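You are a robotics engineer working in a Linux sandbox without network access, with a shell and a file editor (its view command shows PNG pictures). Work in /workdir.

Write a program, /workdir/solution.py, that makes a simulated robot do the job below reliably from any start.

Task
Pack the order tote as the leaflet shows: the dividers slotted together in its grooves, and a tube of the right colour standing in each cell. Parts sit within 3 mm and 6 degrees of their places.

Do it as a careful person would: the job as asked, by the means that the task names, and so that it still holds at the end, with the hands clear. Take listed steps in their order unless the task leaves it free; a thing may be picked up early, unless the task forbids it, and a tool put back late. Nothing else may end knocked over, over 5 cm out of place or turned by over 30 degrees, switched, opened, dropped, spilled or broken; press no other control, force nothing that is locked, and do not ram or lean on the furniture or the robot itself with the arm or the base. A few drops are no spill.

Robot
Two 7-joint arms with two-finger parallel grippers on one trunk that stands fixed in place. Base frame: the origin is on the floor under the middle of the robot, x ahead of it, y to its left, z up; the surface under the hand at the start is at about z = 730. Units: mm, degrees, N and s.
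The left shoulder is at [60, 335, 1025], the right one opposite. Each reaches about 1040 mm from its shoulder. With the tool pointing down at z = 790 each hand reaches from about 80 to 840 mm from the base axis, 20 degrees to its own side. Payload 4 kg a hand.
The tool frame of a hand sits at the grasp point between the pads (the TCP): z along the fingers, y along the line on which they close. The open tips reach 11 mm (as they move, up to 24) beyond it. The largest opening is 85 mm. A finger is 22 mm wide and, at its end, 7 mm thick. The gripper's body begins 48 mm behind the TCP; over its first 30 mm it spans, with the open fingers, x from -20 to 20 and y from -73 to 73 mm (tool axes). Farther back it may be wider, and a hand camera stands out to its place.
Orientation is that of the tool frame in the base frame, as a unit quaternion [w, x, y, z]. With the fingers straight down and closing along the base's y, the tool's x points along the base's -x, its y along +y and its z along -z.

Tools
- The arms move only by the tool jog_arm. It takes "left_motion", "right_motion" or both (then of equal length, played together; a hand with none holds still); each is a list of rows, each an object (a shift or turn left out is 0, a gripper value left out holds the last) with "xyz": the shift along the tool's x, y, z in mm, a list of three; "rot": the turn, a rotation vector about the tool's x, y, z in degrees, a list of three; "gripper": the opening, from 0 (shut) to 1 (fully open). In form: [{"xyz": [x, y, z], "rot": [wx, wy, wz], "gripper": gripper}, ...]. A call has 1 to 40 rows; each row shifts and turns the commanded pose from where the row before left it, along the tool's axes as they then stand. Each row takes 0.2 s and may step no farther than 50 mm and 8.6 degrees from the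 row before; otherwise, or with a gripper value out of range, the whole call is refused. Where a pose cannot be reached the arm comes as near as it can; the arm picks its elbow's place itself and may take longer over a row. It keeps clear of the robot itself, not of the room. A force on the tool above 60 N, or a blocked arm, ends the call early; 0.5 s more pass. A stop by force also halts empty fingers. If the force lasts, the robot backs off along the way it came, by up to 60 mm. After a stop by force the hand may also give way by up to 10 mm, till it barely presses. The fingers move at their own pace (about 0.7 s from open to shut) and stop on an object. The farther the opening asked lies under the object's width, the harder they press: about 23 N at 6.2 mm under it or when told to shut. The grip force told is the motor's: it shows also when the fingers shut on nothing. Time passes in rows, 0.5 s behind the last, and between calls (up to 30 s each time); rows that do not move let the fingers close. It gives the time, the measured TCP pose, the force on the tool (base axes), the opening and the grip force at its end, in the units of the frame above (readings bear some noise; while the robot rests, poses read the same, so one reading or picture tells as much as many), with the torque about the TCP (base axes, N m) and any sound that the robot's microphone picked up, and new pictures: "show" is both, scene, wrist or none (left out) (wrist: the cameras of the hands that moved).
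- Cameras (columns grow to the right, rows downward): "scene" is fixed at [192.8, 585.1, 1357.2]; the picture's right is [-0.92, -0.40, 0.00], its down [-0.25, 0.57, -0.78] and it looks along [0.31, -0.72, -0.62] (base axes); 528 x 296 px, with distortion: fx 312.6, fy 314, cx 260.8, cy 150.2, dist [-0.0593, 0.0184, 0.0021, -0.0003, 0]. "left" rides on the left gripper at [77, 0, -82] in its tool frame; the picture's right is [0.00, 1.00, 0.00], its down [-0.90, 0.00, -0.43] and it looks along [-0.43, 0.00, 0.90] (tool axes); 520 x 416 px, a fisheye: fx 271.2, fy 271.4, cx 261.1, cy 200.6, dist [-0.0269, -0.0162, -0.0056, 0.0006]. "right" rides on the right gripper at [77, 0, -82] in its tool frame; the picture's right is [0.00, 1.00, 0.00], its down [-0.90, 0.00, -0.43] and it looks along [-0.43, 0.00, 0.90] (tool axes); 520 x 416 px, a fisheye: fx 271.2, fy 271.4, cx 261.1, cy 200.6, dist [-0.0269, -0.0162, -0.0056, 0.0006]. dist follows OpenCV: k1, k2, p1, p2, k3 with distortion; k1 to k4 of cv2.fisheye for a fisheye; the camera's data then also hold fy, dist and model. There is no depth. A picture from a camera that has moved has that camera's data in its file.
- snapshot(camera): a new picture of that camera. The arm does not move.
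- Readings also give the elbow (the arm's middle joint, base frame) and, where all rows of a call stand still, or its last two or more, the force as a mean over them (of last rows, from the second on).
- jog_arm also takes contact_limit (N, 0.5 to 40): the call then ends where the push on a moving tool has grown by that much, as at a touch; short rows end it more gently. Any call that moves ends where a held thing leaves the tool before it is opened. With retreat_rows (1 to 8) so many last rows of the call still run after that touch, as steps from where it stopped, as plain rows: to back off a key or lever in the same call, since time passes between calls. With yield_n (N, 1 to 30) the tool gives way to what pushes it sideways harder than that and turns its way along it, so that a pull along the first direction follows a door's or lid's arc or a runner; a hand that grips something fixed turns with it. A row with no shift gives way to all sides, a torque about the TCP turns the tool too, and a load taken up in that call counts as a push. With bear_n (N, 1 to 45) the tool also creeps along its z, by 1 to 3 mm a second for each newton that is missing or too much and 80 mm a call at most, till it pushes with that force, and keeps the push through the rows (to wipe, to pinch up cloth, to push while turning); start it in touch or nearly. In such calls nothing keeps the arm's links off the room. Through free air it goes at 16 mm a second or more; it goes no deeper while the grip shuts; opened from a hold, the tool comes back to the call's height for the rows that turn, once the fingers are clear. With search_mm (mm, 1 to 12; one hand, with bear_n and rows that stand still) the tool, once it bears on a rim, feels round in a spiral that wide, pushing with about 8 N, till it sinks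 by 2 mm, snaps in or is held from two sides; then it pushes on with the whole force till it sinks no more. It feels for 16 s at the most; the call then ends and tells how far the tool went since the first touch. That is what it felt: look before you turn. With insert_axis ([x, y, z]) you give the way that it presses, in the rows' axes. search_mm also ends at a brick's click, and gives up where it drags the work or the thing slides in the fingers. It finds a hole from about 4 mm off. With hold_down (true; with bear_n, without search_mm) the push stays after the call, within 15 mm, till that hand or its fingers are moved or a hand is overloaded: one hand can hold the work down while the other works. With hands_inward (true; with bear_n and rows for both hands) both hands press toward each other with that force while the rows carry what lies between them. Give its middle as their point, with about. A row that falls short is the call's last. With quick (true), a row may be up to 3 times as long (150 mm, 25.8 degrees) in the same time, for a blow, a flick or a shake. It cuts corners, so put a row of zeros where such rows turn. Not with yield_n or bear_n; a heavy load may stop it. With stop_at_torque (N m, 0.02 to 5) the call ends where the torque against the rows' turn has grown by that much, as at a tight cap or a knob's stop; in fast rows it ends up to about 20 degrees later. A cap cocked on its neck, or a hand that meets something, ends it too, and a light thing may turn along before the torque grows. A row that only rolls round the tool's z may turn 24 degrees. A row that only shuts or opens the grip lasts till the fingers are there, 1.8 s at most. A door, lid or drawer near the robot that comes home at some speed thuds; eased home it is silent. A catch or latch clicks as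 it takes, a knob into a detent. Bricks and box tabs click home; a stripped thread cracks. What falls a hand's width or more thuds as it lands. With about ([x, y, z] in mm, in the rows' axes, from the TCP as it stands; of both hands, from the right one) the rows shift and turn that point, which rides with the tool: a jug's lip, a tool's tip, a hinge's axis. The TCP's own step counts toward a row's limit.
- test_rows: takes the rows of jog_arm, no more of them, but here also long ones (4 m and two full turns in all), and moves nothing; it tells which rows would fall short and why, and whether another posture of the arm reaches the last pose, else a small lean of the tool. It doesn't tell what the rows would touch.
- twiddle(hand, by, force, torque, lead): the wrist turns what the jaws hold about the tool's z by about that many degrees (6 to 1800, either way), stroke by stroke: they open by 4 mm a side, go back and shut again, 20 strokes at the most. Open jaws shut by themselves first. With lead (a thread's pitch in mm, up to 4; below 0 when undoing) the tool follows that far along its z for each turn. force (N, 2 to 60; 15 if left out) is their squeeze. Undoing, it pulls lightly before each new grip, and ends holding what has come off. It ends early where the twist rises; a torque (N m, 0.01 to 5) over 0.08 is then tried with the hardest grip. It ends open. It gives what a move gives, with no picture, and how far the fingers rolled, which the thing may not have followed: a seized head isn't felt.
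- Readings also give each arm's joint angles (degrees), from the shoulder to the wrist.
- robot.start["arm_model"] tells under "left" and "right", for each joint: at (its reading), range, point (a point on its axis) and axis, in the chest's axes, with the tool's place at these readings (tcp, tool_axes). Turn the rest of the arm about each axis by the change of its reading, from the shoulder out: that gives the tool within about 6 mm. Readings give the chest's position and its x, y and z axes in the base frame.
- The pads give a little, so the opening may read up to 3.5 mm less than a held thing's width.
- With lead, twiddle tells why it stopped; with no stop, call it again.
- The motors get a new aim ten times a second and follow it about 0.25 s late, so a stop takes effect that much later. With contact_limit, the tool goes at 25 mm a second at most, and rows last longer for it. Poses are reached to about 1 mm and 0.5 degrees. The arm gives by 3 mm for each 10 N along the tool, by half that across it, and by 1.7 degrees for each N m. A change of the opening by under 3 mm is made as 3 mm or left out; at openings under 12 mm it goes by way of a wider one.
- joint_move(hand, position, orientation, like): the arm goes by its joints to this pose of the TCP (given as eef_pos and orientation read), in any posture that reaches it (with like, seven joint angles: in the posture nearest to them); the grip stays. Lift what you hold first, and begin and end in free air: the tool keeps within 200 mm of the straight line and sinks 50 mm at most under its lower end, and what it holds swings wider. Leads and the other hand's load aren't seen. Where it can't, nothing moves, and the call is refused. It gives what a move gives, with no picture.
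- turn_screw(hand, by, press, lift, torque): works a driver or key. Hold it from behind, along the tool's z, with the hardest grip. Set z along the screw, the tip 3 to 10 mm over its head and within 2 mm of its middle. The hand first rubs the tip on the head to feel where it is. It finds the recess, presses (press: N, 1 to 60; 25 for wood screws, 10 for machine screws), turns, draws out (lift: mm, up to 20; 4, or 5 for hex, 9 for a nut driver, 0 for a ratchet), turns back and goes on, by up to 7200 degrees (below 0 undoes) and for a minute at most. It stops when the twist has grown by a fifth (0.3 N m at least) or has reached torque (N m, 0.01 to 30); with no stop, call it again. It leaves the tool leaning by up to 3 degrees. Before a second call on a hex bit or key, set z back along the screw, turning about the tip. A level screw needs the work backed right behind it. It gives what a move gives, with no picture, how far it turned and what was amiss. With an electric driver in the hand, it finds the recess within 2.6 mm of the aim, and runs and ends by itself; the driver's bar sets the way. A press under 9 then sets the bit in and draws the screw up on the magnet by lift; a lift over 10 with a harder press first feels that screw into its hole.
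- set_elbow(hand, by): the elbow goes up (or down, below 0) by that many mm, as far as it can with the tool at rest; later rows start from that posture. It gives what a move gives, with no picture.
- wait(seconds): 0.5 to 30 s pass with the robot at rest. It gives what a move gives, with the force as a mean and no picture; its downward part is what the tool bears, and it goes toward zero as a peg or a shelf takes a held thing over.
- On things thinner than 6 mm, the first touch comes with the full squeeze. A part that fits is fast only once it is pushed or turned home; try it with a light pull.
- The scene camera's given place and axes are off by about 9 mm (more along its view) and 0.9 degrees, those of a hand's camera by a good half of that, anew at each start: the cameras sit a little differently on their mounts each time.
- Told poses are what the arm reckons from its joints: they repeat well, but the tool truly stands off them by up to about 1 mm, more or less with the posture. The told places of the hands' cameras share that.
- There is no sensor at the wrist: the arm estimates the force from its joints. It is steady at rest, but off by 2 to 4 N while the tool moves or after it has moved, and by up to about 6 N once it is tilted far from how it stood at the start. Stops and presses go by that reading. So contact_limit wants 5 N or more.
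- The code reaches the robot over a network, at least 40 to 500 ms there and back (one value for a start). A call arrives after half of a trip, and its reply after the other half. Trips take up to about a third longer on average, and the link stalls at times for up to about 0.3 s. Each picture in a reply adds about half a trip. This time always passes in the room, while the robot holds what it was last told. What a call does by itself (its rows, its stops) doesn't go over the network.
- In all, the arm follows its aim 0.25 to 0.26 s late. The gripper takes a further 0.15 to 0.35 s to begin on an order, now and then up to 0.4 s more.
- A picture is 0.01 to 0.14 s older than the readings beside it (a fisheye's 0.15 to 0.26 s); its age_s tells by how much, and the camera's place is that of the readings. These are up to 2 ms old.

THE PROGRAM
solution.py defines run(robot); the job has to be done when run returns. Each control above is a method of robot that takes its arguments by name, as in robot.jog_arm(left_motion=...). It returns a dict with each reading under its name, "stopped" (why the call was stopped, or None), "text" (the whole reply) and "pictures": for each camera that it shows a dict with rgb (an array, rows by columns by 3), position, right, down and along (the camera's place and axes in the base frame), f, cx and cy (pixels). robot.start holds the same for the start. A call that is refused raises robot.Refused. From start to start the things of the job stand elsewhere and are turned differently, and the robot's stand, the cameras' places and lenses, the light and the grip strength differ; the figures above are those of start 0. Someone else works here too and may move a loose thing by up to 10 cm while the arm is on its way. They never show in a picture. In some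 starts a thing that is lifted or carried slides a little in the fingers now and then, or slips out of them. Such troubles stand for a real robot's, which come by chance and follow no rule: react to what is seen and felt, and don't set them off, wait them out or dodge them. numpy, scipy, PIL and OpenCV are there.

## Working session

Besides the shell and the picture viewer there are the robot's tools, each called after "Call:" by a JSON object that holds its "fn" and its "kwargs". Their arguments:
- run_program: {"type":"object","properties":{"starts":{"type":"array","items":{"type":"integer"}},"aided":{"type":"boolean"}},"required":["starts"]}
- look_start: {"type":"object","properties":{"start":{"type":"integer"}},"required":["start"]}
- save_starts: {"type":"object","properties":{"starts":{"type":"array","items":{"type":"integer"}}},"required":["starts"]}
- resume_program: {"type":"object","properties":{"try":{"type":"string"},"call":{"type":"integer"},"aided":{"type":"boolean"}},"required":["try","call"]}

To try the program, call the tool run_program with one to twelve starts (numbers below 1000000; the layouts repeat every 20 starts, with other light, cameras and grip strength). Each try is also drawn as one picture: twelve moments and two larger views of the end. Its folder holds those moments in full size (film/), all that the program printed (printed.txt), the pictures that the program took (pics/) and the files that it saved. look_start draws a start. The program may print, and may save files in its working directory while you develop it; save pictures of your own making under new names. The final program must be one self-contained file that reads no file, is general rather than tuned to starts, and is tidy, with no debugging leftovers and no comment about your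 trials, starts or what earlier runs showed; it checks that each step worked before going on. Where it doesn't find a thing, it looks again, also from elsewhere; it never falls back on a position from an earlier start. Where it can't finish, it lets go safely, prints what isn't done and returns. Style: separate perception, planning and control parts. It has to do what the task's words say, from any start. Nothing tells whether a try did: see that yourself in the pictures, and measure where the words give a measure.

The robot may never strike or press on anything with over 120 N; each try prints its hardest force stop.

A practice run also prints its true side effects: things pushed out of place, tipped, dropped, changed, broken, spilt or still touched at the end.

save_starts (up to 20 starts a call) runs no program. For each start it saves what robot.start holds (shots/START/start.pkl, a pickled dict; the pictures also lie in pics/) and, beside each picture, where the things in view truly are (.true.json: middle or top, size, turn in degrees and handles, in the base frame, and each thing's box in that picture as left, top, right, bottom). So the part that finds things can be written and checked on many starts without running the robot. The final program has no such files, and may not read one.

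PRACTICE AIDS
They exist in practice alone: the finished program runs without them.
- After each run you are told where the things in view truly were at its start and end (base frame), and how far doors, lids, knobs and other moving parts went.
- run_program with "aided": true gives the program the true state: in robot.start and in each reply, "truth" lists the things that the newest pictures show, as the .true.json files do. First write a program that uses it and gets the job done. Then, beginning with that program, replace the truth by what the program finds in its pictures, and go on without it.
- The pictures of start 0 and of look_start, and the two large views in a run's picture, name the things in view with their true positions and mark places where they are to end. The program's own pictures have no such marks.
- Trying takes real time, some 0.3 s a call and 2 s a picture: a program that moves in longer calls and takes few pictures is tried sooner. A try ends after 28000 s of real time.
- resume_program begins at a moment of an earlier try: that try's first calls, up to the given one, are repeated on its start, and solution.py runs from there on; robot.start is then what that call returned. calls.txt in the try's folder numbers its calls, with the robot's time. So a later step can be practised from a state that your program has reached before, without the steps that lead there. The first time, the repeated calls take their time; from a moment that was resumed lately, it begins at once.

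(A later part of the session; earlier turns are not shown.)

```bash
cd /workdir && cat src/00_head.py src/01_setback.py src/05_parts.py src/10_geometry.py src/12_model.py
```

```text
"""Packs the order tote: dividers into its grooves, then a tube into each cell as the leaflet shows.

Units are mm and degrees, in the robot's base frame unless a name says otherwise.
"""
import functools
import itertools
import math
from collections import Counter
from dataclasses import dataclass

import cv2
import numpy as np
from scipy import ndimage
from scipy.optimize import least_squares
from scipy.spatial import cKDTree
from scipy.spatial.transform import Rotation


class Setback(Exception):
    """A step did not work; it may be tried again after a fresh look."""


# ----------------------------------------------------------------------------------------------
# The parts
# ----------------------------------------------------------------------------------------------

TABLE_Z = 730.0
TOTE_INNER, TOTE_OUTER = (61.7, 82.7), (67.6, 88.6)     # half sizes of the rim
TOTE_DEPTH = 50.0
RIM_OVER_BOARD, RIM_OVER_TABLE = 54.0, 63.0
PITCH = 42.0
DIVIDER_LENGTH = {"long": 162.0, "short": 120.0}
DIVIDER_HEIGHT, DIVIDER_THICKNESS = 48.0, 3.0
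TUBE_RADIUS, TUBE_LENGTH = 17.0, 76.0
CAP_RADIUS, CAP_LENGTH = 16.3, 18.5
RAIL_SPACING, RAIL_SIZE = 90.0, 12.0                    # the two rails of the dividers' rack


# ----------------------------------------------------------------------------------------------
# Geometry
# ----------------------------------------------------------------------------------------------

UP = np.array([0.0, 0.0, 1.0])
DOWN = np.diag([-1.0, 1.0, -1.0])


def unit(v):
    v = np.asarray(v, float)
    return v / (np.linalg.norm(v, axis=-1, keepdims=True) + 1e-12)


def ramp(value, low, high):
    return np.clip((value - low) / (high - low), 0, 1)


def turn(vector):
    """Rotation matrix of a rotation vector in degrees."""
    return Rotation.from_rotvec(vector, degrees=True).as_matrix()


def turn_vector(matrix):
    return Rotation.from_matrix(matrix).as_rotvec(degrees=True)


def wrap(angle, period=360.0):
    return (angle + period / 2) % period - period / 2


def heading(v):
    return np.degrees(np.arctan2(v[1], v[0]))


def angle_between(a, b):
    return np.degrees(np.arctan2(np.linalg.norm(np.cross(a, b)), np.dot(a, b)))


def level(angle):
    """The level unit vector with this heading."""
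    return np.array([np.cos(np.radians(angle)), np.sin(np.radians(angle)), 0.0])


class Pose:
    """A rigid frame: its origin p, and its axes as the columns of R."""

    def __init__(self, p, R=None):
        self.p = np.array(p, float)
        self.R = np.eye(3) if R is None else np.array(R, float)

    def __matmul__(self, other):
        return Pose(self.to_world(other.p), self.R @ other.R)

    def inverse(self):
        return Pose(-self.p @ self.R, self.R.T)

    def to_world(self, points):
        return np.asarray(points) @ self.R.T + self.p

    def to_local(self, points):
        return (np.asarray(points) - self.p) @ self.R

    def moved(self, shift):
        return Pose(self.p + shift, self.R)

    def at_height(self, z):
        return Pose([self.p[0], self.p[1], z], self.R)

    def gap_to(self, other):
        """Distance and angle to another frame."""
        return np.linalg.norm(self.p - other.p), np.linalg.norm(turn_vector(self.R.T @ other.R))


def tool_pose(point, yaw, lean=(0.0, 0.0, 0.0)):
    """A tool that points down, turned by yaw and then leant by a level rotation vector."""
    return Pose(point, turn(lean) @ turn(yaw * UP) @ DOWN)


def yaw_and_lean(R):
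    lean = unit(np.cross(-UP, R[:, 2])) * angle_between(-UP, R[:, 2])
    return heading((turn(lean).T @ R @ DOWN)[:, 0]), lean


def nudged(pose, change):
    """A pose shifted and turned about its own origin, both in base axes."""
    return Pose(pose.p + change[:3], turn(change[3:]) @ pose.R)


def plane_grid(frame, half_x, half_y, pitch):
    """Points of a frame's x-y plane, indexed by x and then y."""
    x, y = np.meshgrid(np.arange(-half_x, half_x + 1e-6, pitch), np.arange(-half_y, half_y + 1e-6, pitch),
                       indexing="ij")
    return frame.to_world(np.stack([x, y, np.zeros_like(x)], -1))


# ----------------------------------------------------------------------------------------------
# The model: parts, and the room that things take
# ----------------------------------------------------------------------------------------------


@dataclass(eq=False)
class Part:
    """A tube or a divider.

    A tube's kind is its colour; its frame lies in the middle of the cap's top, z away from the body.
    A divider's frame lies in the middle of the edge that belongs on top, x along it, z away from the plate.
    """

    kind: str
    pose: Pose
    merit: float = 1.0

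    @property
    def is_tube(self):
        return self.kind not in DIVIDER_LENGTH

    @property
    def height(self):
        return TUBE_LENGTH if self.is_tube else DIVIDER_HEIGHT

    @property
    def middle(self):
        return self.pose.to_world([0, 0, -self.height / 2])

    @property
    def foot(self):
        return self.pose.to_world([0, 0, -self.height])

    @property
    def tilt(self):
        return angle_between(self.pose.R[:, 2], UP)

    @property
    def upright(self):
        return self.tilt < 0.1

    def at(self, pose):
        return Part(self.kind, pose, self.merit)


def name_of(part):
    return part.kind + (" tube" if part.is_tube else " divider")


def plate_corners(kind):
    half = DIVIDER_LENGTH[kind] / 2
    return np.array([[-half, 0, 0], [half, 0, 0], [half, 0, -DIVIDER_HEIGHT], [-half, 0, -DIVIDER_HEIGHT]])


def over_tote(tote, points, margin=0.0):
    return (np.abs(tote.to_local(points)[..., :2]) < np.add(TOTE_OUTER, margin)).all(-1)


def floors_at(tote, point):
    """The heights of what there may be to stand on at a place, the highest first."""
    return tote.p[2] - np.array([TOTE_DEPTH] if over_tote(tote, point) else [RIM_OVER_BOARD, RIM_OVER_TABLE])


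@dataclass
class Solid:
    """A box, or the cylinder in it if it stands for a tube."""

    frame: Pose
    half_size: np.ndarray
    part: Part = None

    @staticmethod
    def of(part):
        half = [TUBE_RADIUS] * 2 if part.is_tube else [DIVIDER_LENGTH[part.kind] / 2, DIVIDER_THICKNESS / 2]
        return Solid(Pose(part.middle, part.pose.R), np.array(half + [part.height / 2]), part)

    def gaps(self, points):
        """The distances of these points from it; below zero for those inside."""
        x, y, z = np.abs(np.moveaxis(self.frame.to_local(points), -1, 0))
        if self.part and self.part.is_tube:
            x, y = np.hypot(x, y), 0 * y
        beyond = np.array([x - self.half_size[0], y - self.half_size[1], z - self.half_size[2]])
        return np.sqrt((np.maximum(beyond, 0) ** 2).sum(0)) + np.minimum(beyond.max(0), 0)

    def skin(self, spacing):
        axes = [np.linspace(-half, half, int(2 * half / spacing) + 2) for half in self.half_size]
        points = np.array(list(itertools.product(*axes)))
        points = points[np.isclose(np.abs(points), self.half_size).any(1)]
        if self.part and self.part.is_tube:
            points[:, :2] /= np.maximum(np.hypot(*points[:, :2].T) / TUBE_RADIUS, 1)[:, None]
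        return self.frame.to_world(points)


def clearance(points, solids, enough=40.0):
    """The least distance of the points from the solids, up to what is enough."""
    for solid in solids:
        near = points[:, 2] < solid.frame.p[2] + np.abs(solid.frame.R[2]) @ solid.half_size + enough
        if near.any():
            enough = min(enough, solid.gaps(points[near]).min())
    return enough


# ----------------------------------------------------------------------------------------------
# The model: the hand, in its tool frame
# ----------------------------------------------------------------------------------------------

CAMERA = Pose([77.0, 0.0, -82.0], np.column_stack(
    [[0.0, 1.0, 0.0], unit([-0.9025, 0.0, -0.4307]), unit([-0.4307, 0.0, 0.9025])]))
FULL_OPENING = 85.0


def finger_reach(opening):
    """How far the tips stand beyond the TCP: they advance on an arc as they shut."""
    return np.sqrt(57.5 ** 2 - (opening / 2 - 5.7) ** 2) - 33.0


def hand_prisms(opening):
    """The hand as convex prisms: (half width along x, outline in y and z)."""
    h, tip = opening / 2, finger_reach(opening)
    elbow = (55.0 + 7.0 * h / 42.5, tip - 88.0 - 10.0 * h / 42.5)
    finger = [
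        (11.0, [(h, tip), (h + 7, tip), (h + 9, tip - 38), (h, tip - 38)]),
        (11.0, [(h, tip - 36), (h + 8, tip - 18), (h + 16, tip - 28), (h + 16, tip - 38)]),
        (14.0, [(h, tip - 36), (h + 16, tip - 28), (h + 31, tip - 46), (h + 31, tip - 57), (h, tip - 50)]),
        (20.0, [(h + 1, tip - 40), (h + 12, tip - 38), (22.0, -80.0), (6.0, -78.0)]),
        (19.0, [(h + 20, tip - 47), (h + 31, tip - 48), (elbow[0] + 6, elbow[1]), (28.0, -88.0)])]
    mirrored = [(x, [(-y, z) for y, z in outline]) for x, outline in finger]
    return finger + mirrored + [(32.0, [(-40.0, -66.0), (40.0, -66.0), (42.0, -95.0), (-42.0, -95.0)])]


def prism_corners(half_width, outline):
    return np.array([(x, y, z) for x in (-half_width, half_width) for y, z in outline])


WRIST_SOLIDS = [Solid(Pose(middle), np.array(half, float)) for middle, half in (
    ([68, 0, -92], [34, 24, 26]), ([25, 0, -175], [80, 50, 50]), ([0, 0, -235], [52, 52, 140]))]


@functools.lru_cache(maxsize=None)
def hand_points(opening):
    """Points all over the hand, its camera and its wrist, in the tool frame."""
    points = [solid.skin(22.0) for solid in WRIST_SOLIDS]
    for half_width, outline in hand_prisms(opening):
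        for start, end in zip(outline, outline[1:] + outline[:1]):
            count = max(1, int(math.dist(start, end) / 6))
            points += [np.linspace([x, *start], [x, *end], count, endpoint=False) for x in (-half_width, 0, half_width)]
    return np.vstack(points)


def hand_solids(tool, opening):
    corners = [prism_corners(*prism) for prism in hand_prisms(opening)]
    boxes = [Solid(Pose((each.max(0) + each.min(0)) / 2), np.ptp(each, axis=0) / 2) for each in corners]
    return [Solid(tool @ box.frame, box.half_size) for box in boxes + WRIST_SOLIDS]


# ----------------------------------------------------------------------------------------------
# The model: the scene
# ----------------------------------------------------------------------------------------------


def packing_list(rows):
    """Each part at its place in the tote's frame, in the leaflet's order: long dividers, short ones, rows of tubes."""
    top, cap = DIVIDER_HEIGHT - TOTE_DEPTH, TUBE_LENGTH - TOTE_DEPTH
    return ([Part("long", Pose([x * PITCH, 0, top], turn(90 * UP))) for x in (0.5, -0.5)]
            + [Part("short", Pose([0, y * PITCH, top])) for y in (1, 0, -1)]
            + [Part(rows[row][column], Pose([(1 - row) * PITCH, (1.5 - column) * PITCH, cap]))
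               for row in range(3) for column in (3, 2, 1, 0)])


def sits_at(part, place):
    """Whether a part is where and as it should be."""
    if part.is_tube:
        return part.upright and np.linalg.norm(part.pose.p - place.pose.p) < 5
    corners = plate_corners(part.kind)
    return (np.abs(np.abs(place.pose.to_local(part.pose.to_world(corners))) - np.abs(corners)) < [6, 3, 3.5]).all()


class Scene:
    """What is known of the workplace. Slots and homes are kept in the tote's frame, since they move with it."""

    def __init__(self):
        self.tote = self.leaflet = None
        self.slots, self.filled = [], []    # where parts belong, and which of those places hold theirs
        self.loose = []                     # the other parts, where they were last seen
        self.homes = []                     # the parts that stood on the board at first

    def in_base(self, part):
        return part.at(self.tote @ part.pose)

    def in_tote(self, part):
        return part.at(self.tote.inverse() @ part.pose)

    def parts(self):
        return self.loose + [self.in_base(slot) for slot in self.filled]

    def unaccounted(self):
        """The kinds of the parts that are neither packed nor known to lie about."""
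        wanted = Counter(slot.kind for slot in self.slots if slot not in self.filled)
        return list((wanted - Counter(part.kind for part in self.loose)).elements())

    def slot_of(self, part):
        """The slot that a part sits in properly, or None."""
        return next((slot for slot in self.slots if slot.kind == part.kind and sits_at(part, self.in_base(slot))), None)

    def rails(self):
        stood = [self.in_base(home).pose for home in self.homes if not home.is_tube]
        if len(stood) < 2:
            return []
        rack = Pose(np.mean([pose.p for pose in stood], 0), stood[0].R)
        half = [RAIL_SIZE / 2, np.abs(rack.to_local([pose.p for pose in stood])[:, 1]).max() + 24, RAIL_SIZE / 2]
        height = RAIL_SIZE / 2 - DIVIDER_HEIGHT - 2     # a little low, as finger tips may rest on a rail
        return [Solid(rack @ Pose([side * RAIL_SPACING / 2, 0, height]), np.array(half)) for side in (-1, 1)]

    def solids(self, but=None):
        """Everything that a hand or its load has to keep clear of."""
        if self.tote is None:
            return []
        solids = [Solid.of(part) for part in self.parts() if part is not but]
        for axis, side in itertools.product((0, 1), (-1, 1)):
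            middle, half = -RIM_OVER_BOARD / 2 * UP, np.array([*TOTE_OUTER, RIM_OVER_BOARD / 2])
            half[axis] = (TOTE_OUTER[axis] - TOTE_INNER[axis]) / 2
            middle[axis] = side * (TOTE_INNER[axis] + half[axis])
            solids.append(Solid(self.tote @ Pose(middle), half))
        return solids + self.rails() + ([Solid(self.leaflet.frame, self.leaflet.half_size)] if self.leaflet else [])
```

```bash
cd /workdir && cat src/30_reach.py src/32_plans.py
```

```text
# ----------------------------------------------------------------------------------------------
# Planning: what an arm can reach. sign is 1 for the left arm and -1 for the right one.
# ----------------------------------------------------------------------------------------------

SHOULDER = np.array([60.0, 335.0, 1025.0])
UPPER_ARM, FOREARM, WRIST_TO_TCP = 420.0, 315.0, 310.0
ROW_ANGLE = 8.0


def posture(sign, pose):
    """With the elbow up: the wrist's distance and inward swing from the shoulder, and its twist, bend and roll."""
    x, y, z = pose.p - WRIST_TO_TCP * pose.R[:, 2] - SHOULDER * [1, sign, 1]
    out, reach = math.hypot(x, y), math.hypot(x, y, z)
    droop = math.acos(max(-1.0, min(1.0, (FOREARM ** 2 + reach ** 2 - UPPER_ARM ** 2) / (2 * FOREARM * reach))))
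    rise, level_share = math.sin(math.atan2(z, out) - droop), math.cos(math.atan2(z, out) - droop)
    x, y = x / out, y / out
    forearm = np.array([[rise * x, rise * y, -level_share], [-y, x, 0.0], [level_share * x, level_share * y, rise]])
    R = forearm @ pose.R
    twist, bend, roll = math.atan2(R[1, 2], R[0, 2]), math.acos(R[2, 2]), math.atan2(-R[2, 1], R[2, 0])
    return (reach, *map(math.degrees, (-sign * math.atan2(y, x), twist, bend, roll)))


def strain(sign, pose):
    """Zero for an easy pose, more near a limit of the arm, and infinite beyond it."""
    reach, swing, twist, bend, roll = posture(sign, pose)
    loads = [(340 - reach) / 96, (reach - 660) / 62, (swing - 54) / 22, (35 - bend) / 25, (bend - 90) / 22,
             (abs(twist) - 40) / 95, (abs(roll) - 115) / 43]
    return sum(load ** 2 for load in loads if load > 0) / 2 if max(loads) < 1 else np.inf


def roll_travel(sign, start, end):
    """How far the wrist has to roll, in full turns."""
    return abs(posture(sign, end)[-1] - posture(sign, start)[-1]) / 360


def glide(sign, start, end, step):
    """Poses along a straight line after start, with the hand turning the way that keeps it off its stop."""
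    (yaw, lean), (end_yaw, end_lean) = yaw_and_lean(start.R), yaw_and_lean(end.R)
    shortest, ways = wrap(end_yaw - yaw), []
    for sweep in (shortest, shortest - np.copysign(360, shortest)):
        angle = abs(sweep) + np.linalg.norm(end_lean - lean)
        count = int(np.ceil(max(np.linalg.norm(end.p - start.p) / step, angle / ROW_ANGLE, 0.5)))
        ways.append([tool_pose(start.p + s * (end.p - start.p), yaw + s * sweep, lean + s * (end_lean - lean))
                     for s in np.arange(1, count + 1) / count])
        if angle < 12 or np.abs(np.diff([posture(sign, pose)[-1] for pose in [start] + ways[-1]])).max() < 180:
            return ways[-1]
    return ways[0]


def park_pose(sign):
    return tool_pose([400.0, 380.0 * sign, 1030.0], 90.0 * sign)


# ----------------------------------------------------------------------------------------------
# Planning: views, routes, grasps and handovers
# ----------------------------------------------------------------------------------------------

HOVER = 85.0        # how far a hand stands back from a grasp or a seat before it goes in


def cheapest(options, finish):
    """Of (cost, option) pairs, the one with the least cost + finish(option), as such a pair."""
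    best = (np.inf, None)
    for cost, option in sorted(options, key=lambda pair: pair[0]):
        if cost >= best[0]:
            break
        cost += finish(option)
        best = (cost, option) if cost < best[0] else best
    return best


def crowding(gap, least, plenty):
    return np.inf if gap < least else 0.8 * ramp(gap, plenty, least)


def plan_view(sign, now, solids, point, azimuth, slant, distance, yaws):
    """An easy pose whose camera looks at a point from about this direction, or None."""
    options = []
    for yaw, share, farther in itertools.product(yaws, (0.0, 0.5, 1.0), (0, 50)):
        eye = point + (distance + farther) * turn(slant * level(azimuth + 90)) @ UP
        R = tool_pose(eye, yaw, share * slant * level(azimuth + 90)).R
        pose, (x, y, z) = Pose(eye - R @ CAMERA.p, R), (point - eye) @ R
        off_middle = ((np.degrees(np.arctan2(-x, z)) - 10) / 30) ** 2 + (np.degrees(np.arctan2(y, z)) / 60) ** 2
        options.append((3 * strain(sign, pose) + 3 * roll_travel(sign, now, pose) + off_middle + farther / 150, pose))
    return cheapest(options, lambda pose: crowding(clearance(pose.to_world(hand_points(85)), solids), 15, 30))[1]


def plan_calibration(sign, point, higher):
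    """Poses that show a point with the hand variously turned and leant, and off to either side of the picture."""
    poses = []
    for yaw, lean, aside in ((90, 0, -110), (90, 0, 110), (45, -20 * level(90), 0), (180, 20 * level(0), 0),
                             (180, -20 * level(0), 0), (270, 0, 0), (135, 18 * level(90), 0)):
        for share, distance in itertools.product((1.0, 0.6, 0.2), (225 + higher, 190 + higher)):
            R = tool_pose(point, sign * yaw, share * lean * np.ones(3)).R
            pose = Pose(point - R @ (CAMERA.p + [-0.14 * distance, share * aside, distance]), R)
            if strain(sign, pose) < 0.35:
                poses.append(pose)
                break
    return poses


def plan_route(sign, start, end, points, solids, lowest):
    """Up, across and down, so that these points of hand and load cross above lowest and clear of the solids."""
    for height in np.arange(min(start.p[2], end.p[2]), 1200, 12.0):
        up, across = start.at_height(max(height, start.p[2])), end.at_height(max(height, end.p[2]))
        swept = [pose.to_world(points) for pose in glide(sign, up, across, 25.0)]
        if min(each[:, 2].min() for each in swept) >= lowest and all(clearance(each, solids) > 9 for each in swept):
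            return [pose for pose, last in ((up, start), (across, up), (end, across)) if max(pose.gap_to(last)) > 0.01]
    raise Setback("there is no free way to %s" % end.p.round())


@dataclass
class Grasp:
    grip: Pose          # the tool in the part's frame
    width: float
    opening: float      # on the way in
    from_top: bool      # whether the part can be put into its slot with this grip


def way_out(tool):
    """The steepest direction in which the fingers can slide off what they hold."""
    return unit(UP - tool.R[:, 1] * tool.R[2, 1])


def hand_on_way(tool, opening):
    points = tool.to_world(hand_points(round(opening)))
    return np.vstack([points + back * way_out(tool) for back in (0, 20, 45, 75, 110)])


def spins(part):
    """The turns about its own z that leave a part as it is."""
    return [Pose([0, 0, 0], turn(angle * UP)) for angle in range(0, 360, 15 if part.is_tube else 180)]


def top_grips(part):
    """Grips on a part's top, each with its cost: in the middle or off it, straight or leaning along the pads."""
    offsets = [0] if part.is_tube else [0, -21, 21, -42, 42] if part.kind == "short" else [0, -21, 21, -60, 60]
    return [(abs(offset) / 25 + abs(lean) / 10, Pose([offset, 0, -8], DOWN @ turn([0, lean, 0])) @ Pose(-12 * UP))
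            for offset in offsets for lean in (0, -12, 12)]


def top_grasps(part, grip):
    width, gaps = (2 * CAP_RADIUS, (9.0, 4.5)) if part.is_tube else (DIVIDER_THICKNESS, (11.0, 5.5))
    return [(0.7 * k, Grasp(spin @ grip, width, width + 2 * gap, True))
            for spin in spins(part) for k, gap in enumerate(gaps)]


def side_grasps(part):
    """Grasps that leave the top free for the other hand: across a tube's body, or on both long edges of a divider."""
    down = part.pose.R.T @ -UP
    if part.is_tube:
        width, gaps, depths = 2 * TUBE_RADIUS, (7.5, 4.5), (14.0, 10.0)
        places = [(abs(depth - 44) / 30, -depth * UP) for depth in (44, 54, 36)]
        entries = [(abs(roll) / 25, level(heading(down) + roll)) for roll in (0, -25, 25)]
    else:
        width, gaps, depths = DIVIDER_HEIGHT, (5.5, 3.5), (8.0, DIVIDER_THICKNESS / 2)
        places = [(0.1 * k, np.array([side * x, 0, -DIVIDER_HEIGHT / 2])) for side in (-1, 1)
                  for k, x in enumerate((56, 65, 74) if part.kind == "long" else (46, 54))]
        entries = [(0.0, np.array([0, np.copysign(1, down[1]), 0]))]
    grasps = []
    for (aside, place), (rolled, entry), flip, lean, deep, wide in itertools.product(
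            places, entries, (-1, 1), (0, -20, 20), (0, 1), (0, 1)):
        closing = flip * (np.cross(UP, entry) if part.is_tube else UP)
        R = np.column_stack([np.cross(closing, entry), closing, entry]) @ turn([0, lean, 0])
        grip = Pose(place, R) @ Pose((depths[deep] - finger_reach(width)) * UP)
        grasps.append((aside + rolled + abs(lean) / 30 + 0.5 * deep + 0.6 * wide,
                       Grasp(grip, width, width + 2 * gaps[wide], False)))
    return grasps


def released_opening(part):
    return 40.0 if part.is_tube else 17.0


def pick_options(scene, sign, part, grasps):
    """Those of the (cost, grasp) pairs that the arm can reach without the hand going into the floor."""
    floors = floors_at(scene.tote, part.middle)
    floor = max(floors[floors < Solid.of(part).skin(20.0)[:, 2].min() + 4], default=floors[-1])
    options = []
    for cost, grasp in grasps:
        tool = part.pose @ grasp.grip
        cost += strain(sign, tool) + 0.5 * strain(sign, tool.moved(HOVER * way_out(tool)))
        if cost < np.inf and tool.R[2, 2] < -0.45 and tool.to_world(hand_points(round(grasp.width)))[:, 2].min() > floor - 0.4:
            options.append((cost, grasp))
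    return options


def pick_crowding(part, grasp, solids):
    return crowding(clearance(hand_on_way(part.pose @ grasp.grip, grasp.opening), solids), 1.5, 8)


def plan_setdown(scene, sign, slot, grip, solids):
    """The cost and the tool's pose, in the tote's frame, for seating a part that is held by this top grip."""
    options = []
    for spin in spins(slot):
        seat = slot.pose @ spin @ grip
        tool = scene.tote @ seat
        options.append((strain(sign, tool) + 0.5 * strain(sign, tool.moved(slot.height * UP))
                        + roll_travel(sign, park_pose(sign), tool), seat))
    return cheapest(options, lambda seat: crowding(
        clearance(hand_on_way(scene.tote @ seat, released_opening(slot)), solids), 0.3, 3))


@dataclass
class Handover:
    place: Pose         # of the part, upright in the air
    grasp: Grasp        # of the hand that takes it


@dataclass
class Plan:
    """How a part gets into a slot. With a handover, the other arm seats it."""

    sign: int
    part: Part
    grasp: Grasp
    seat: Pose
    handover: Handover = None


def plan_direct(scene, parts, slot):
    """The best plan in which one hand takes one of the parts by its top and seats it, or None."""
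    best = (np.inf, None)
    for (cost, grip), sign, part in itertools.product(sorted(top_grips(slot), key=lambda pair: pair[0]), (1, -1), parts):
        options = pick_options(scene, sign, part, top_grasps(part, grip)) if cost < best[0] else []
        if not options or cost + min(pair[0] for pair in options) >= best[0]:
            continue
        solids = scene.solids(but=part)
        seating, seat = plan_setdown(scene, sign, slot, grip, solids)
        if seat:
            way = np.linalg.norm(part.pose.p - scene.tote.to_world(seat.p)) / 1000
            way += 0.6 * (sign * (part.pose.p[1] - scene.tote.p[1]) < 0)
            options = [(more + roll_travel(sign, part.pose @ grasp.grip, scene.tote @ seat), grasp) for more, grasp in options]
            picking, grasp = cheapest(options, lambda grasp: pick_crowding(part, grasp, solids))
            if cost + seating + picking + way < best[0]:
                best = cost + seating + picking + way, Plan(sign, part, grasp, seat)
    return best[1]


def plan_meeting(scene, sign, part, held, grip, solids):
    """Where one hand should hold a part upright so that the other can take it by this top grip, or None."""
    holder, takes = hand_solids(held.grip, held.opening), []
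    for _, grasp in top_grasps(part, grip)[::2]:
        askew = abs(grasp.grip.R[:, 1] @ held.grip.R[:, 1])
        if (askew < 0.14 or askew > 0.99) and clearance(grasp.grip.to_world(hand_points(round(grasp.opening))), holder) > 4:
            takes.append((askew, grasp))
    options = []
    for x, y, z, yaw in itertools.product((420, 500), (-130, 0, 130), (915, 960, 1010), range(0, 360, 20)):
        place = Pose([x, y, z], turn(yaw * UP))
        cost = sum(strain(sign, place @ held.grip @ Pose(-back * UP)) for back in (0, HOVER))
        cost += (z - 915) / 150 + 0.3 * over_tote(scene.tote, place.p, 20)
        for askew, grasp in takes if cost < np.inf else []:
            tool = place @ grasp.grip
            options.append((cost + askew + strain(-sign, tool) + strain(-sign, tool.moved(HOVER * UP)), Handover(place, grasp)))

    def room(meeting):
        points = np.vstack([(meeting.place @ grasp.grip).to_world(hand_points(60)) for grasp in (held, meeting.grasp)])
        return crowding(min(clearance(points, solids), points[:, 2].min() - scene.tote.p[2] - 25), 15, 30)

    return cheapest(options, room)[1]


def plan_with_handover(scene, part, slot):
    """The best plan in which one hand rights a fallen part and the other seats it, or None."""
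    solids, options = scene.solids(but=part), []
    for sign in (1, -1):
        seatings = [(cost + seating, grip, seat) for cost, grip in top_grips(slot)[:3]
                    for seating, seat in [plan_setdown(scene, -sign, slot, grip, solids)]]
        seating, grip, seat = min(seatings, key=lambda each: each[0])
        if seat:
            options += [(cost + seating + pick_crowding(part, grasp, solids), sign, grasp, grip, seat)
                        for cost, grasp in pick_options(scene, sign, part, side_grasps(part))]
    for cost, sign, grasp, grip, seat in sorted(options, key=lambda each: each[0])[:12]:
        meeting = cost < np.inf and plan_meeting(scene, sign, part, grasp, grip, solids)
        if meeting:
            return Plan(sign, part, grasp, seat, meeting)
    return None


def plan_packing(scene, slot):
    """A plan that fills a slot, or None. A part that has fallen onto the tote goes first."""
    parts = [part for part in scene.loose if part.kind == slot.kind]
    parts = [part for part in parts if over_tote(scene.tote, Solid.of(part).skin(20.0)).any()] or parts
    plan = plan_direct(scene, parts, slot)
    for part in parts:
        plan = plan or plan_with_handover(scene, part, slot)
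    return plan


def spare_places(scene, part, shunned):
    """Free places on the board where a part can stand for a while, away from a point; the nearest first."""
    if part.is_tube:
        corners = [[x * TOTE_OUTER[0], y * TOTE_OUTER[1]] for x in (-1, 1) for y in (-1, 1)]
        board = cv2.convexHull(np.float32(corners + [home.pose.p[:2] for home in scene.homes]))
        points = plane_grid(Pose((TUBE_LENGTH - RIM_OVER_BOARD) * UP), 450, 450, 18).reshape(-1, 3)
        places = [part.at(Pose(point)) for point in points if cv2.pointPolygonTest(board, point[:2].tolist(), False) >= 0]
        solids, room = scene.solids(but=part), 18
    else:
        places = [part.at(home.pose) for home in scene.homes if not home.is_tube]
        solids, room = [solid for solid in scene.solids(but=part) if solid.part], 8
    places = [place for place in places if not over_tote(scene.tote, scene.in_base(place).middle)
              and np.linalg.norm(scene.in_base(place).middle - shunned) > (120 if part.is_tube else 60)
              and clearance(Solid.of(scene.in_base(place)).skin(12.0), solids) > room]
    return sorted(places, key=lambda place: np.linalg.norm(scene.in_base(place).middle - part.middle))


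def plan_clearing(scene, slot):
    """A plan that moves aside a standing part which keeps the hands from a part for this slot, and its new place."""
    choices = []
    for part, sign in itertools.product([part for part in scene.loose if part.kind == slot.kind], (1, -1)):
        solids = scene.solids(but=part)
        for cost, grasp in pick_options(scene, sign, part, top_grasps(part, top_grips(part)[0][1]) + side_grasps(part)):
            points = hand_on_way(part.pose @ grasp.grip, grasp.opening)
            hit = [solid.part for solid in solids if solid.gaps(points).min() < 3]
            if hit and all(other in scene.loose and other.upright for other in hit):
                choices.append((len(hit) + cost, hit, part))
    tried = []
    for _, hit, part in sorted(choices, key=lambda choice: choice[0]):
        for blocker in [other for other in hit if other not in tried]:
            tried.append(blocker)
            for place in spare_places(scene, blocker, part.middle)[:6]:
                plan = plan_direct(scene, [blocker], place)
                if plan:
                    return plan, place
    return None, None
```

```bash
cd /workdir && cat src/40_arm.py src/41_packer.py
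```

```text
# ----------------------------------------------------------------------------------------------
# Control: one arm
# ----------------------------------------------------------------------------------------------


class Arm:
    """Moves one hand through poses in the base frame and keeps its latest readings."""

    ROWS_PER_CALL = 40
    STILL = {"xyz": [0, 0, 0]}
    REST_POSTURE = [0, 20, 0, 90, 0, 70, 90]

    def __init__(self, robot, sign, scene):
        self.robot, self.sign, self.scene = robot, sign, scene
        self.side = "left" if sign > 0 else "right"
        self.camera = HandCamera()
        self.other = None
        self.load = None        # the part in the fingers, in the tool frame
        self.read(robot.start)
        self.aim = self.pose    # the commanded pose, from which rows count

    def read(self, reply):
        w, x, y, z = reply[self.side + "_orientation"]
        self.pose = Pose(reply[self.side + "_eef_pos"], Rotation.from_quat([x, y, z, w]).as_matrix())
        self.opening = float(reply[self.side + "_opening"])

    def carried(self):
        """The load, in the base frame."""
        return self.load.at(self.pose @ self.load.pose)

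    def _call(self, control, **arguments):
        try:
            return getattr(self.robot, control)(**arguments)
        except self.robot.Refused as refusal:
            raise Setback("the robot refused: %s" % refusal) from refusal

    def _rows(self, path, step):
        rows, last = [], self.aim
        for goal in path:
            for pose in glide(self.sign, last, goal, step):
                rows.append({"xyz": last.to_local(pose.p).tolist(), "rot": turn_vector(last.R.T @ pose.R).tolist()})
                last = pose
            rows.append(self.STILL)
        self.aim = last
        return rows

    def _jog(self, rows, show="none", **options):
        """Plays rows and gives the last reply. Raises if a load is lost or the arm is stopped unasked."""
        while rows:
            batch, rows = rows[:self.ROWS_PER_CALL], rows[self.ROWS_PER_CALL:]
            reply = self._call("jog_arm", **{self.side + "_motion": batch}, show="none" if rows else show, **options)
            stop = reply["stopped"] or ""
            for arm in (self, self.other):
                arm.read(reply)
                if arm.load and (arm.opening < 1 or ("left the tool" in stop and arm.other.side + " hand" not in stop)):
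                    arm.load, stop = None, "a %s slipped out of the %s hand" % (name_of(arm.load), arm.side)
            if "as much as was asked" in stop:
                break
            if stop:
                self.aim = self.pose
                raise Setback(stop)
        return reply

    def move(self, *path, opening=None, look=False):
        """Goes through free air by these poses. With look, gives a view from the last one."""
        goal = path[-1] if path else self.aim
        for _ in range(3):
            rows = self._rows(path or [goal], 40.0) + [self.STILL] * look
            if opening is not None:
                rows[0] = dict(rows[0], gripper=opening / FULL_OPENING)
            reply = self._jog(rows, show="wrist" if look else "none")
            distance, angle = self.pose.gap_to(goal)
            if distance < 3 and angle < 1.5:
                break
            self._jog([self.STILL] * 2)
            self.aim, path = self.pose, [goal]
        else:
            raise Setback("the %s hand cannot reach %s" % (self.side, goal.p.round()))
        if not look:
            return None
        self.aim = self.pose
        return View(reply["pictures"][self.side], self.pose.p, self.opening, self.camera, self.scene.tote)

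    def feel(self, *path, force):
        """Goes slowly by these poses. True if the tool met that much force on the way, and stopped there."""
        start, end = (self.aim, *path)[-2:]
        touched = bool(self._jog(self._rows(path, 5.0), contact_limit=force)["stopped"])
        if touched:
            way = unit(end.p - start.p)
            self.aim = Pose(start.p + way * ((self.pose.p - start.p) @ way), end.R)
        return touched

    def set_fingers(self, opening):
        self.load = None
        self._jog([{"gripper": opening / FULL_OPENING}])

    def swing_to(self, pose):
        """Goes by the joints, high above the work, into the rest posture or one near it."""
        x, y, z, w = Rotation.from_matrix(pose.R).as_quat()
        self.read(self._call("joint_move", hand=self.side, position=pose.p.tolist(), orientation=[w, x, y, z],
                             like=self.REST_POSTURE))
        self.aim = self.pose


# ----------------------------------------------------------------------------------------------
# Control: the job
# ----------------------------------------------------------------------------------------------


class Workplace:
    """Both arms in the scene: safe moves, and looking about."""

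    TOTE_LOOKOUTS = [(470, 0), (470, -200), (470, 200), (600, -100), (600, 100), (350, -100), (350, 100)]
    STATIONS = [(-20, -240), (-20, 240), (110, 240), (-130, 240), (0, 0), (110, -240), (-130, -240),
                (0, 420), (140, 0), (-150, 0), (0, -390)]      # about the tote

    def __init__(self, robot):
        self.scene = Scene()
        self.arms = {sign: Arm(robot, sign, self.scene) for sign in (1, -1)}
        self.arms[1].other, self.arms[-1].other = self.arms[-1], self.arms[1]
        self.last_used = self.arms[-1]

    def obstacles(self, arm):
        return self.scene.solids() + hand_solids(arm.other.pose, arm.other.opening)

    def go(self, arm, pose, opening=None, look=False):
        """Moves a hand to a pose over whatever is in the way."""
        points = hand_points(round(max(arm.opening, opening or 0)))
        lowest = (self.scene.tote.p[2] if self.scene.tote else TABLE_Z + RIM_OVER_TABLE) + 55
        if arm.load:
            points = np.vstack([points, Solid.of(arm.load).skin(8.0)])
            lowest -= 18 if arm.load.is_tube else 44
        return arm.move(*plan_route(arm.sign, arm.aim, pose, points, self.obstacles(arm), lowest), opening=opening, look=look)

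    def park(self, arm):
        if max(arm.pose.gap_to(park_pose(arm.sign))) > 10:
            self.go(arm, park_pose(arm.sign))

    def use(self, sign):
        """The arm, with the other one out of its way."""
        self.park(self.arms[-sign])
        self.last_used = self.arms[sign]
        return self.last_used

    def arm_over(self, point):
        def awkwardness(sign):
            return (strain(sign, tool_pose([point[0], point[1], 930], 90 * sign)) - sign * point[1] / 2000
                    + 0.1 * (self.arms[sign] is not self.last_used))
        return self.use(min((1, -1), key=awkwardness))

    def look(self, arm, point, azimuths, slant=25, distance=250, yaws=range(0, 360, 30)):
        """Views of a point from those of the directions that the arm can reach."""
        views = []
        for azimuth in azimuths:
            pose = plan_view(arm.sign, arm.aim, self.obstacles(arm), point, azimuth, slant, distance, yaws)
            if pose:
                views.append(self.go(arm, pose, opening=None if arm.load else FULL_OPENING, look=True))
        return views

    def find_the_tote(self):
        for x, y in self.TOTE_LOOKOUTS:
            arm = self.use(1 if y > 0 else -1)
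            view = self.go(arm, tool_pose([x, y, 1030], 90 * arm.sign), opening=FULL_OPENING, look=True)
            middle = np.array([x, y, TABLE_Z + RIM_OVER_TABLE])
            tote = find_tote(view, middle, 200, np.arange(-88, 90, 4), SLIDE_AND_RISE)
            if tote:
                self.scene.tote = tote.at_height(middle[2])
                return
        raise Setback("the tote is nowhere to be seen")

    def calibrate(self, sign):
        arm, views = self.use(sign), []
        for higher in (0, 50):
            views += [self.go(arm, pose, opening=FULL_OPENING, look=True)
                      for pose in plan_calibration(sign, self.scene.tote.p, higher)]
            tote = calibrate(arm.camera, views, self.scene.tote)
            if tote:
                self.scene.tote = tote
                return
            self.find_the_tote()
            self.use(sign)
        raise Setback("the %s camera's views of the tote disagree" % arm.side)

    def read_the_leaflet(self):
        for sign, sideways in ((-1, (-140, -10, 110, -260)), (1, (140, 270, 10))):
            arm, views = self.use(sign), []
            for y in sideways:
                point = self.scene.tote.p + [210, y, 0]
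                views += self.look(arm, point, [180], 45, 350, sign * np.array([0, 15, 30, 45]))
                self.scene.leaflet = read_leaflet(views, self.scene.tote.p[2] - RIM_OVER_TABLE) if len(views) > 1 else None
                if self.scene.leaflet:
                    self.scene.slots = packing_list(self.scene.leaflet.rows)
                    return
        raise Setback("the leaflet's plan cannot be read")

    def track_tote(self, arm, views):
        """Measures the tote again. If it has been moved, so may have everything else: True in that case."""
        scene, before = self.scene, self.scene.tote
        tote = refit_tote(views, before, scene.parts() + ([arm.carried()] if arm.load else []))
        for azimuth in (45, 225, 135, 315):
            for view in [] if tote else self.look(arm, before.p, [azimuth], 12, 290):
                tote = find_tote(view, before.p, 140, heading(before.R[:, 0]) + np.arange(-32, 33, 4))
        if tote is None:
            raise Setback("the tote is not where it was")
        distance, angle = tote.gap_to(before)
        scene.tote = tote
        if distance > 8 or angle > 2:
            scene.loose = []
        return distance > 8 or angle > 2

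    def inspect(self, point):
        point = np.array([point[0], point[1], self.scene.tote.p[2] - 25])
        arm = self.arm_over(point)
        views = self.look(arm, point, (45, 135, 225, 315))
        if over_tote(self.scene.tote, point, 40):
            self.track_tote(arm, views)
        observe(self.scene, views, point)

    def search(self, near=None):
        """Looks about till every part is accounted for, beginning near a point if one is given."""
        points = [self.scene.tote.to_world([x, y, 0]) for x, y in self.STATIONS]
        if near is not None:
            points.sort(key=lambda point: np.linalg.norm((point - near)[:2]))
        for point in points:
            if self.scene.unaccounted():
                self.inspect(point)


class Packer(Workplace):
    """Carries out plans, checks each step, and starts over from a fresh look where one has failed."""

    SETBACKS_PER_SLOT = 8
    CELL_TOLERANCE = 1.9
    NUDGES = [(0, 0), (0, 0), (2.5, 0), (-2.5, 0), (0, 2), (0, -2), (5, 0), (-5, 0)]   # along the tool's x and y

    def __init__(self, robot):
        super().__init__(robot)
        self.taken_from = None      # the tool's pose at the last pick

    def close_views(self, arm, part, grasp, stereo):
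        """Views from just above a grasp: straight on, or from either side of it."""
        tool = part.pose @ grasp.grip
        hover = tool.moved(HOVER * way_out(tool))
        return [self.go(arm, hover.moved(aside * tool.R[:, 1]), opening=FULL_OPENING if stereo else grasp.opening, look=True)
                for aside in ((-40, 40) if stereo else (0,))]

    def take(self, arm, part, grasp):
        """Feels its way onto a part and grips it."""
        tool = part.pose @ grasp.grip
        out = way_out(tool)
        arm.move(tool.moved(HOVER * out), opening=grasp.opening)
        arm.move(tool.moved((32 if grasp.from_top else 45) * out))
        if arm.feel(tool.moved(0 if grasp.from_top else -5 * out), force=6):
            if (arm.aim.p - tool.p) @ out > 9:
                arm.move(tool.moved(HOVER * out))
                raise Setback("the fingers met something on their way to a %s" % name_of(part))
            arm.move(arm.aim.moved((finger_reach(grasp.width) - finger_reach(grasp.opening)) * out))
        arm.set_fingers(0)
        if abs(arm.opening - grasp.width) > (1.5 if grasp.width < 6 else 4.5):
            arm.set_fingers(grasp.opening)
            arm.move(tool.moved(HOVER * out))
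            raise Setback("the fingers missed a %s" % name_of(part))
        meant, self.taken_from = grasp.grip.inverse(), arm.aim
        arm.load = part.at(meant.moved([(arm.pose.to_local(part.pose.p) - meant.p)[0], 0, 0]))   # the pads centre it along y

    def pick(self, arm, plan):
        views = self.close_views(arm, plan.part, plan.grasp, plan.grasp.from_top and not plan.part.is_tube)
        part = refit_part(views, plan.part, self.scene.tote)
        if part is None or np.linalg.norm(part.middle - plan.part.middle) > 5:
            raise Setback("a %s is not where it was" % name_of(plan.part))
        self.take(arm, part, plan.grasp)
        self.scene.loose.remove(plan.part)
        if not part.upright and arm.feel(arm.aim.moved(55 * UP), force=12):
            self.let_go(arm, self.taken_from, plan.grasp.opening)
            raise Setback("a %s is caught" % name_of(part))

    def let_go(self, arm, tool, opening):
        """Lowers the load to where the tool has this pose, opens and draws back."""
        arm.feel(tool, force=7)
        arm.set_fingers(opening)
        arm.move(arm.aim.moved(HOVER * way_out(arm.aim)))

    def hand_over(self, holder, plan):
        taker, grasp = holder.other, plan.handover.grasp
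        self.go(holder, plan.handover.place @ plan.grasp.grip)
        self.last_used, part = taker, holder.carried()
        views = self.close_views(taker, part, grasp, True)
        part = refit_part(views, part, self.scene.tote, SHIFT_AND_RISE if part.is_tube else SLIDE_AND_RISE)
        if part is None:
            raise Setback("a %s does not show in the %s hand" % (name_of(plan.part), holder.side))
        self.take(taker, part, grasp)
        holder.set_fingers(plan.grasp.width + 20)
        holder.move(holder.aim @ Pose(-HOVER * UP))
        return self.use(taker.sign)

    def lower(self, arm, tool, foot):
        """Lowers the load till it stands, and steers its foot to a point by the readings. False if it sticks higher up."""
        if not arm.feel(tool.moved(12 * UP), force=7):
            tool = tool.moved((foot - arm.carried().foot) * [1, 1, 0])
            arm.feel(tool.moved(8 * UP), tool.moved(-6 * UP), force=7)
        return arm.aim.p[2] - tool.p[2] < 13

    def seat(self, arm, slot, seat, bias):
        """Brings the load into a slot, or onto a spare place, and lets go of it there."""
        above = (slot.height + 14) * UP
        for _ in range(3):
            view = self.go(arm, (self.scene.tote @ seat).moved(above), look=True)
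            if slot not in self.scene.slots or not self.track_tote(arm, [view]):
                break
        tool, place = self.scene.tote @ seat, self.scene.in_base(slot)
        for x, y in self.NUDGES:
            shift = bias + tool.R @ [x, y, 0] * [1, 1, 0]
            self.go(arm, tool.moved(shift + above))
            if self.lower(arm, tool.moved(shift), place.foot + shift):
                arm.set_fingers(released_opening(slot))
                return
            arm.move(tool.moved(shift + above))
        raise Setback("a %s does not go into its place" % name_of(slot))

    def carry_out(self, plan, slot):
        arm = self.use(plan.sign)
        self.pick(arm, plan)
        if plan.handover:
            arm = self.hand_over(arm, plan)
        self.put(arm, slot, plan.seat)

    def look_back(self, arm, slot):
        """Draws back from a part that was just set down, and gives it as it is seen to stand."""
        hover = arm.aim.moved(HOVER * UP)
        if slot.is_tube:
            views = [arm.move(hover, look=True)]
        else:
            arm.move(hover)
            views = [arm.move(hover.moved(aside * hover.R[:, 1]), opening=FULL_OPENING, look=True) for aside in (-40, 40)]
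        if slot in self.scene.slots:
            hiding = self.scene.parts() + [self.scene.in_base(slot)]
            self.scene.tote = refit_tote(views, self.scene.tote, hiding) or self.scene.tote
        seen = shown_at(views, self.scene.in_base(slot), self.scene.tote)
        if seen is None:
            raise Setback("a %s does not stand where it was put" % name_of(slot))
        return seen

    def put(self, arm, slot, seat):
        """Seats the load and checks it. A tube that stands off the middle of its cell is set in once more."""
        self.seat(arm, slot, seat, np.zeros(3))
        seen = self.look_back(arm, slot)
        if slot not in self.scene.slots:
            self.scene.loose.append(seen.at(self.scene.in_base(slot).pose if not slot.is_tube else seen.pose))
            return
        for _ in range(2):
            error = seen.pose.p - self.scene.in_base(slot).pose.p
            if slot.is_tube and np.linalg.norm(error) > self.CELL_TOLERANCE:
                self.take(arm, seen, Grasp(slot.pose.inverse() @ seat, 2 * CAP_RADIUS, released_opening(slot), True))
                self.seat(arm, slot, seat, -0.6 * error)
                seen = self.look_back(arm, slot)
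        self.scene.filled.append(slot)

    def put_away(self, arm):
        """Sets the load down: upright on a spare place if it is held by its top, else where it was picked up."""
        grip = arm.load.pose.inverse()
        if np.linalg.norm(grip.p[1:]) < 10:
            for place in spare_places(self.scene, arm.load.at(self.taken_from @ arm.load.pose), np.zeros(3))[:8]:
                seat = plan_setdown(self.scene, arm.sign, place, grip, self.scene.solids())[1]
                if seat:
                    return self.put(arm, place, seat)
        self.go(arm, self.taken_from.moved(55 * UP))
        self.let_go(arm, self.taken_from, arm.opening + 10)

    def free_hands(self):
        for arm in (self.last_used, self.last_used.other):
            if arm.load:
                self.put_away(self.use(arm.sign))

    def advance(self, slot):
        """Does the next thing toward filling a slot."""
        if self.scene.unaccounted() and slot.kind not in [part.kind for part in self.scene.loose]:
            self.search(self.last_used.pose.p)
        plan, place = plan_packing(self.scene, slot), slot
        if plan is None:
            plan, place = plan_clearing(self.scene, slot)
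        if plan is None:
            raise Setback("no %s can be taken" % name_of(slot))
        self.carry_out(plan, place)

    def check_tubes(self):
        """Looks into the packed tote, and counts only the tubes that it shows in their cells."""
        self.scene.filled = [slot for slot in self.scene.filled if not slot.is_tube]
        self.inspect(self.scene.tote.p)

    def undone(self):
        return [slot for slot in self.scene.slots if slot not in self.scene.filled]

    def prepare(self):
        for arm in self.arms.values():
            arm.swing_to(park_pose(arm.sign))
        self.find_the_tote()
        self.calibrate(1)
        self.calibrate(-1)
        self.read_the_leaflet()
        self.search()
        stood = [self.scene.in_tote(part) for part in self.scene.loose if part.upright]
        self.scene.homes = [part for part in stood if abs(part.pose.p[2] - part.height + RIM_OVER_BOARD) < 2]

    def recover(self, point):
        """Takes a fresh look after a setback near a point."""
        self.free_hands()
        self.inspect(self.scene.tote.p)
        if not over_tote(self.scene.tote, point):
            self.inspect(point)
        self.search(point)

    def pack(self):
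        setbacks, trouble = Counter(), None
        while self.undone() or trouble is not None:
            try:
                if trouble is not None:
                    self.recover(trouble)
                    trouble = None
                    continue
                self.advance(self.undone()[0])
                if not self.undone():
                    self.check_tubes()
            except Setback as setback:
                print("Setback: %s." % setback)
                trouble = self.last_used.pose.p
                setbacks[len(self.undone())] += 1
                if setbacks[len(self.undone())] > self.SETBACKS_PER_SLOT:
                    raise

    def stand_down(self):
        for step in (self.free_hands, lambda: self.park(self.last_used), lambda: self.park(self.last_used.other)):
            try:
                step()
            except Setback as setback:
                print("While standing down: %s." % setback)


def run(robot):
    packer = Packer(robot)
    try:
        packer.prepare()
        packer.pack()
        print("The tote is packed.")
    except Setback as reason:
        missing = ", ".join(name_of(slot) for slot in packer.undone()) or "everything"
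        print("Not finished: %s. Still to be packed: %s." % (reason, missing))
    packer.stand_down()
```

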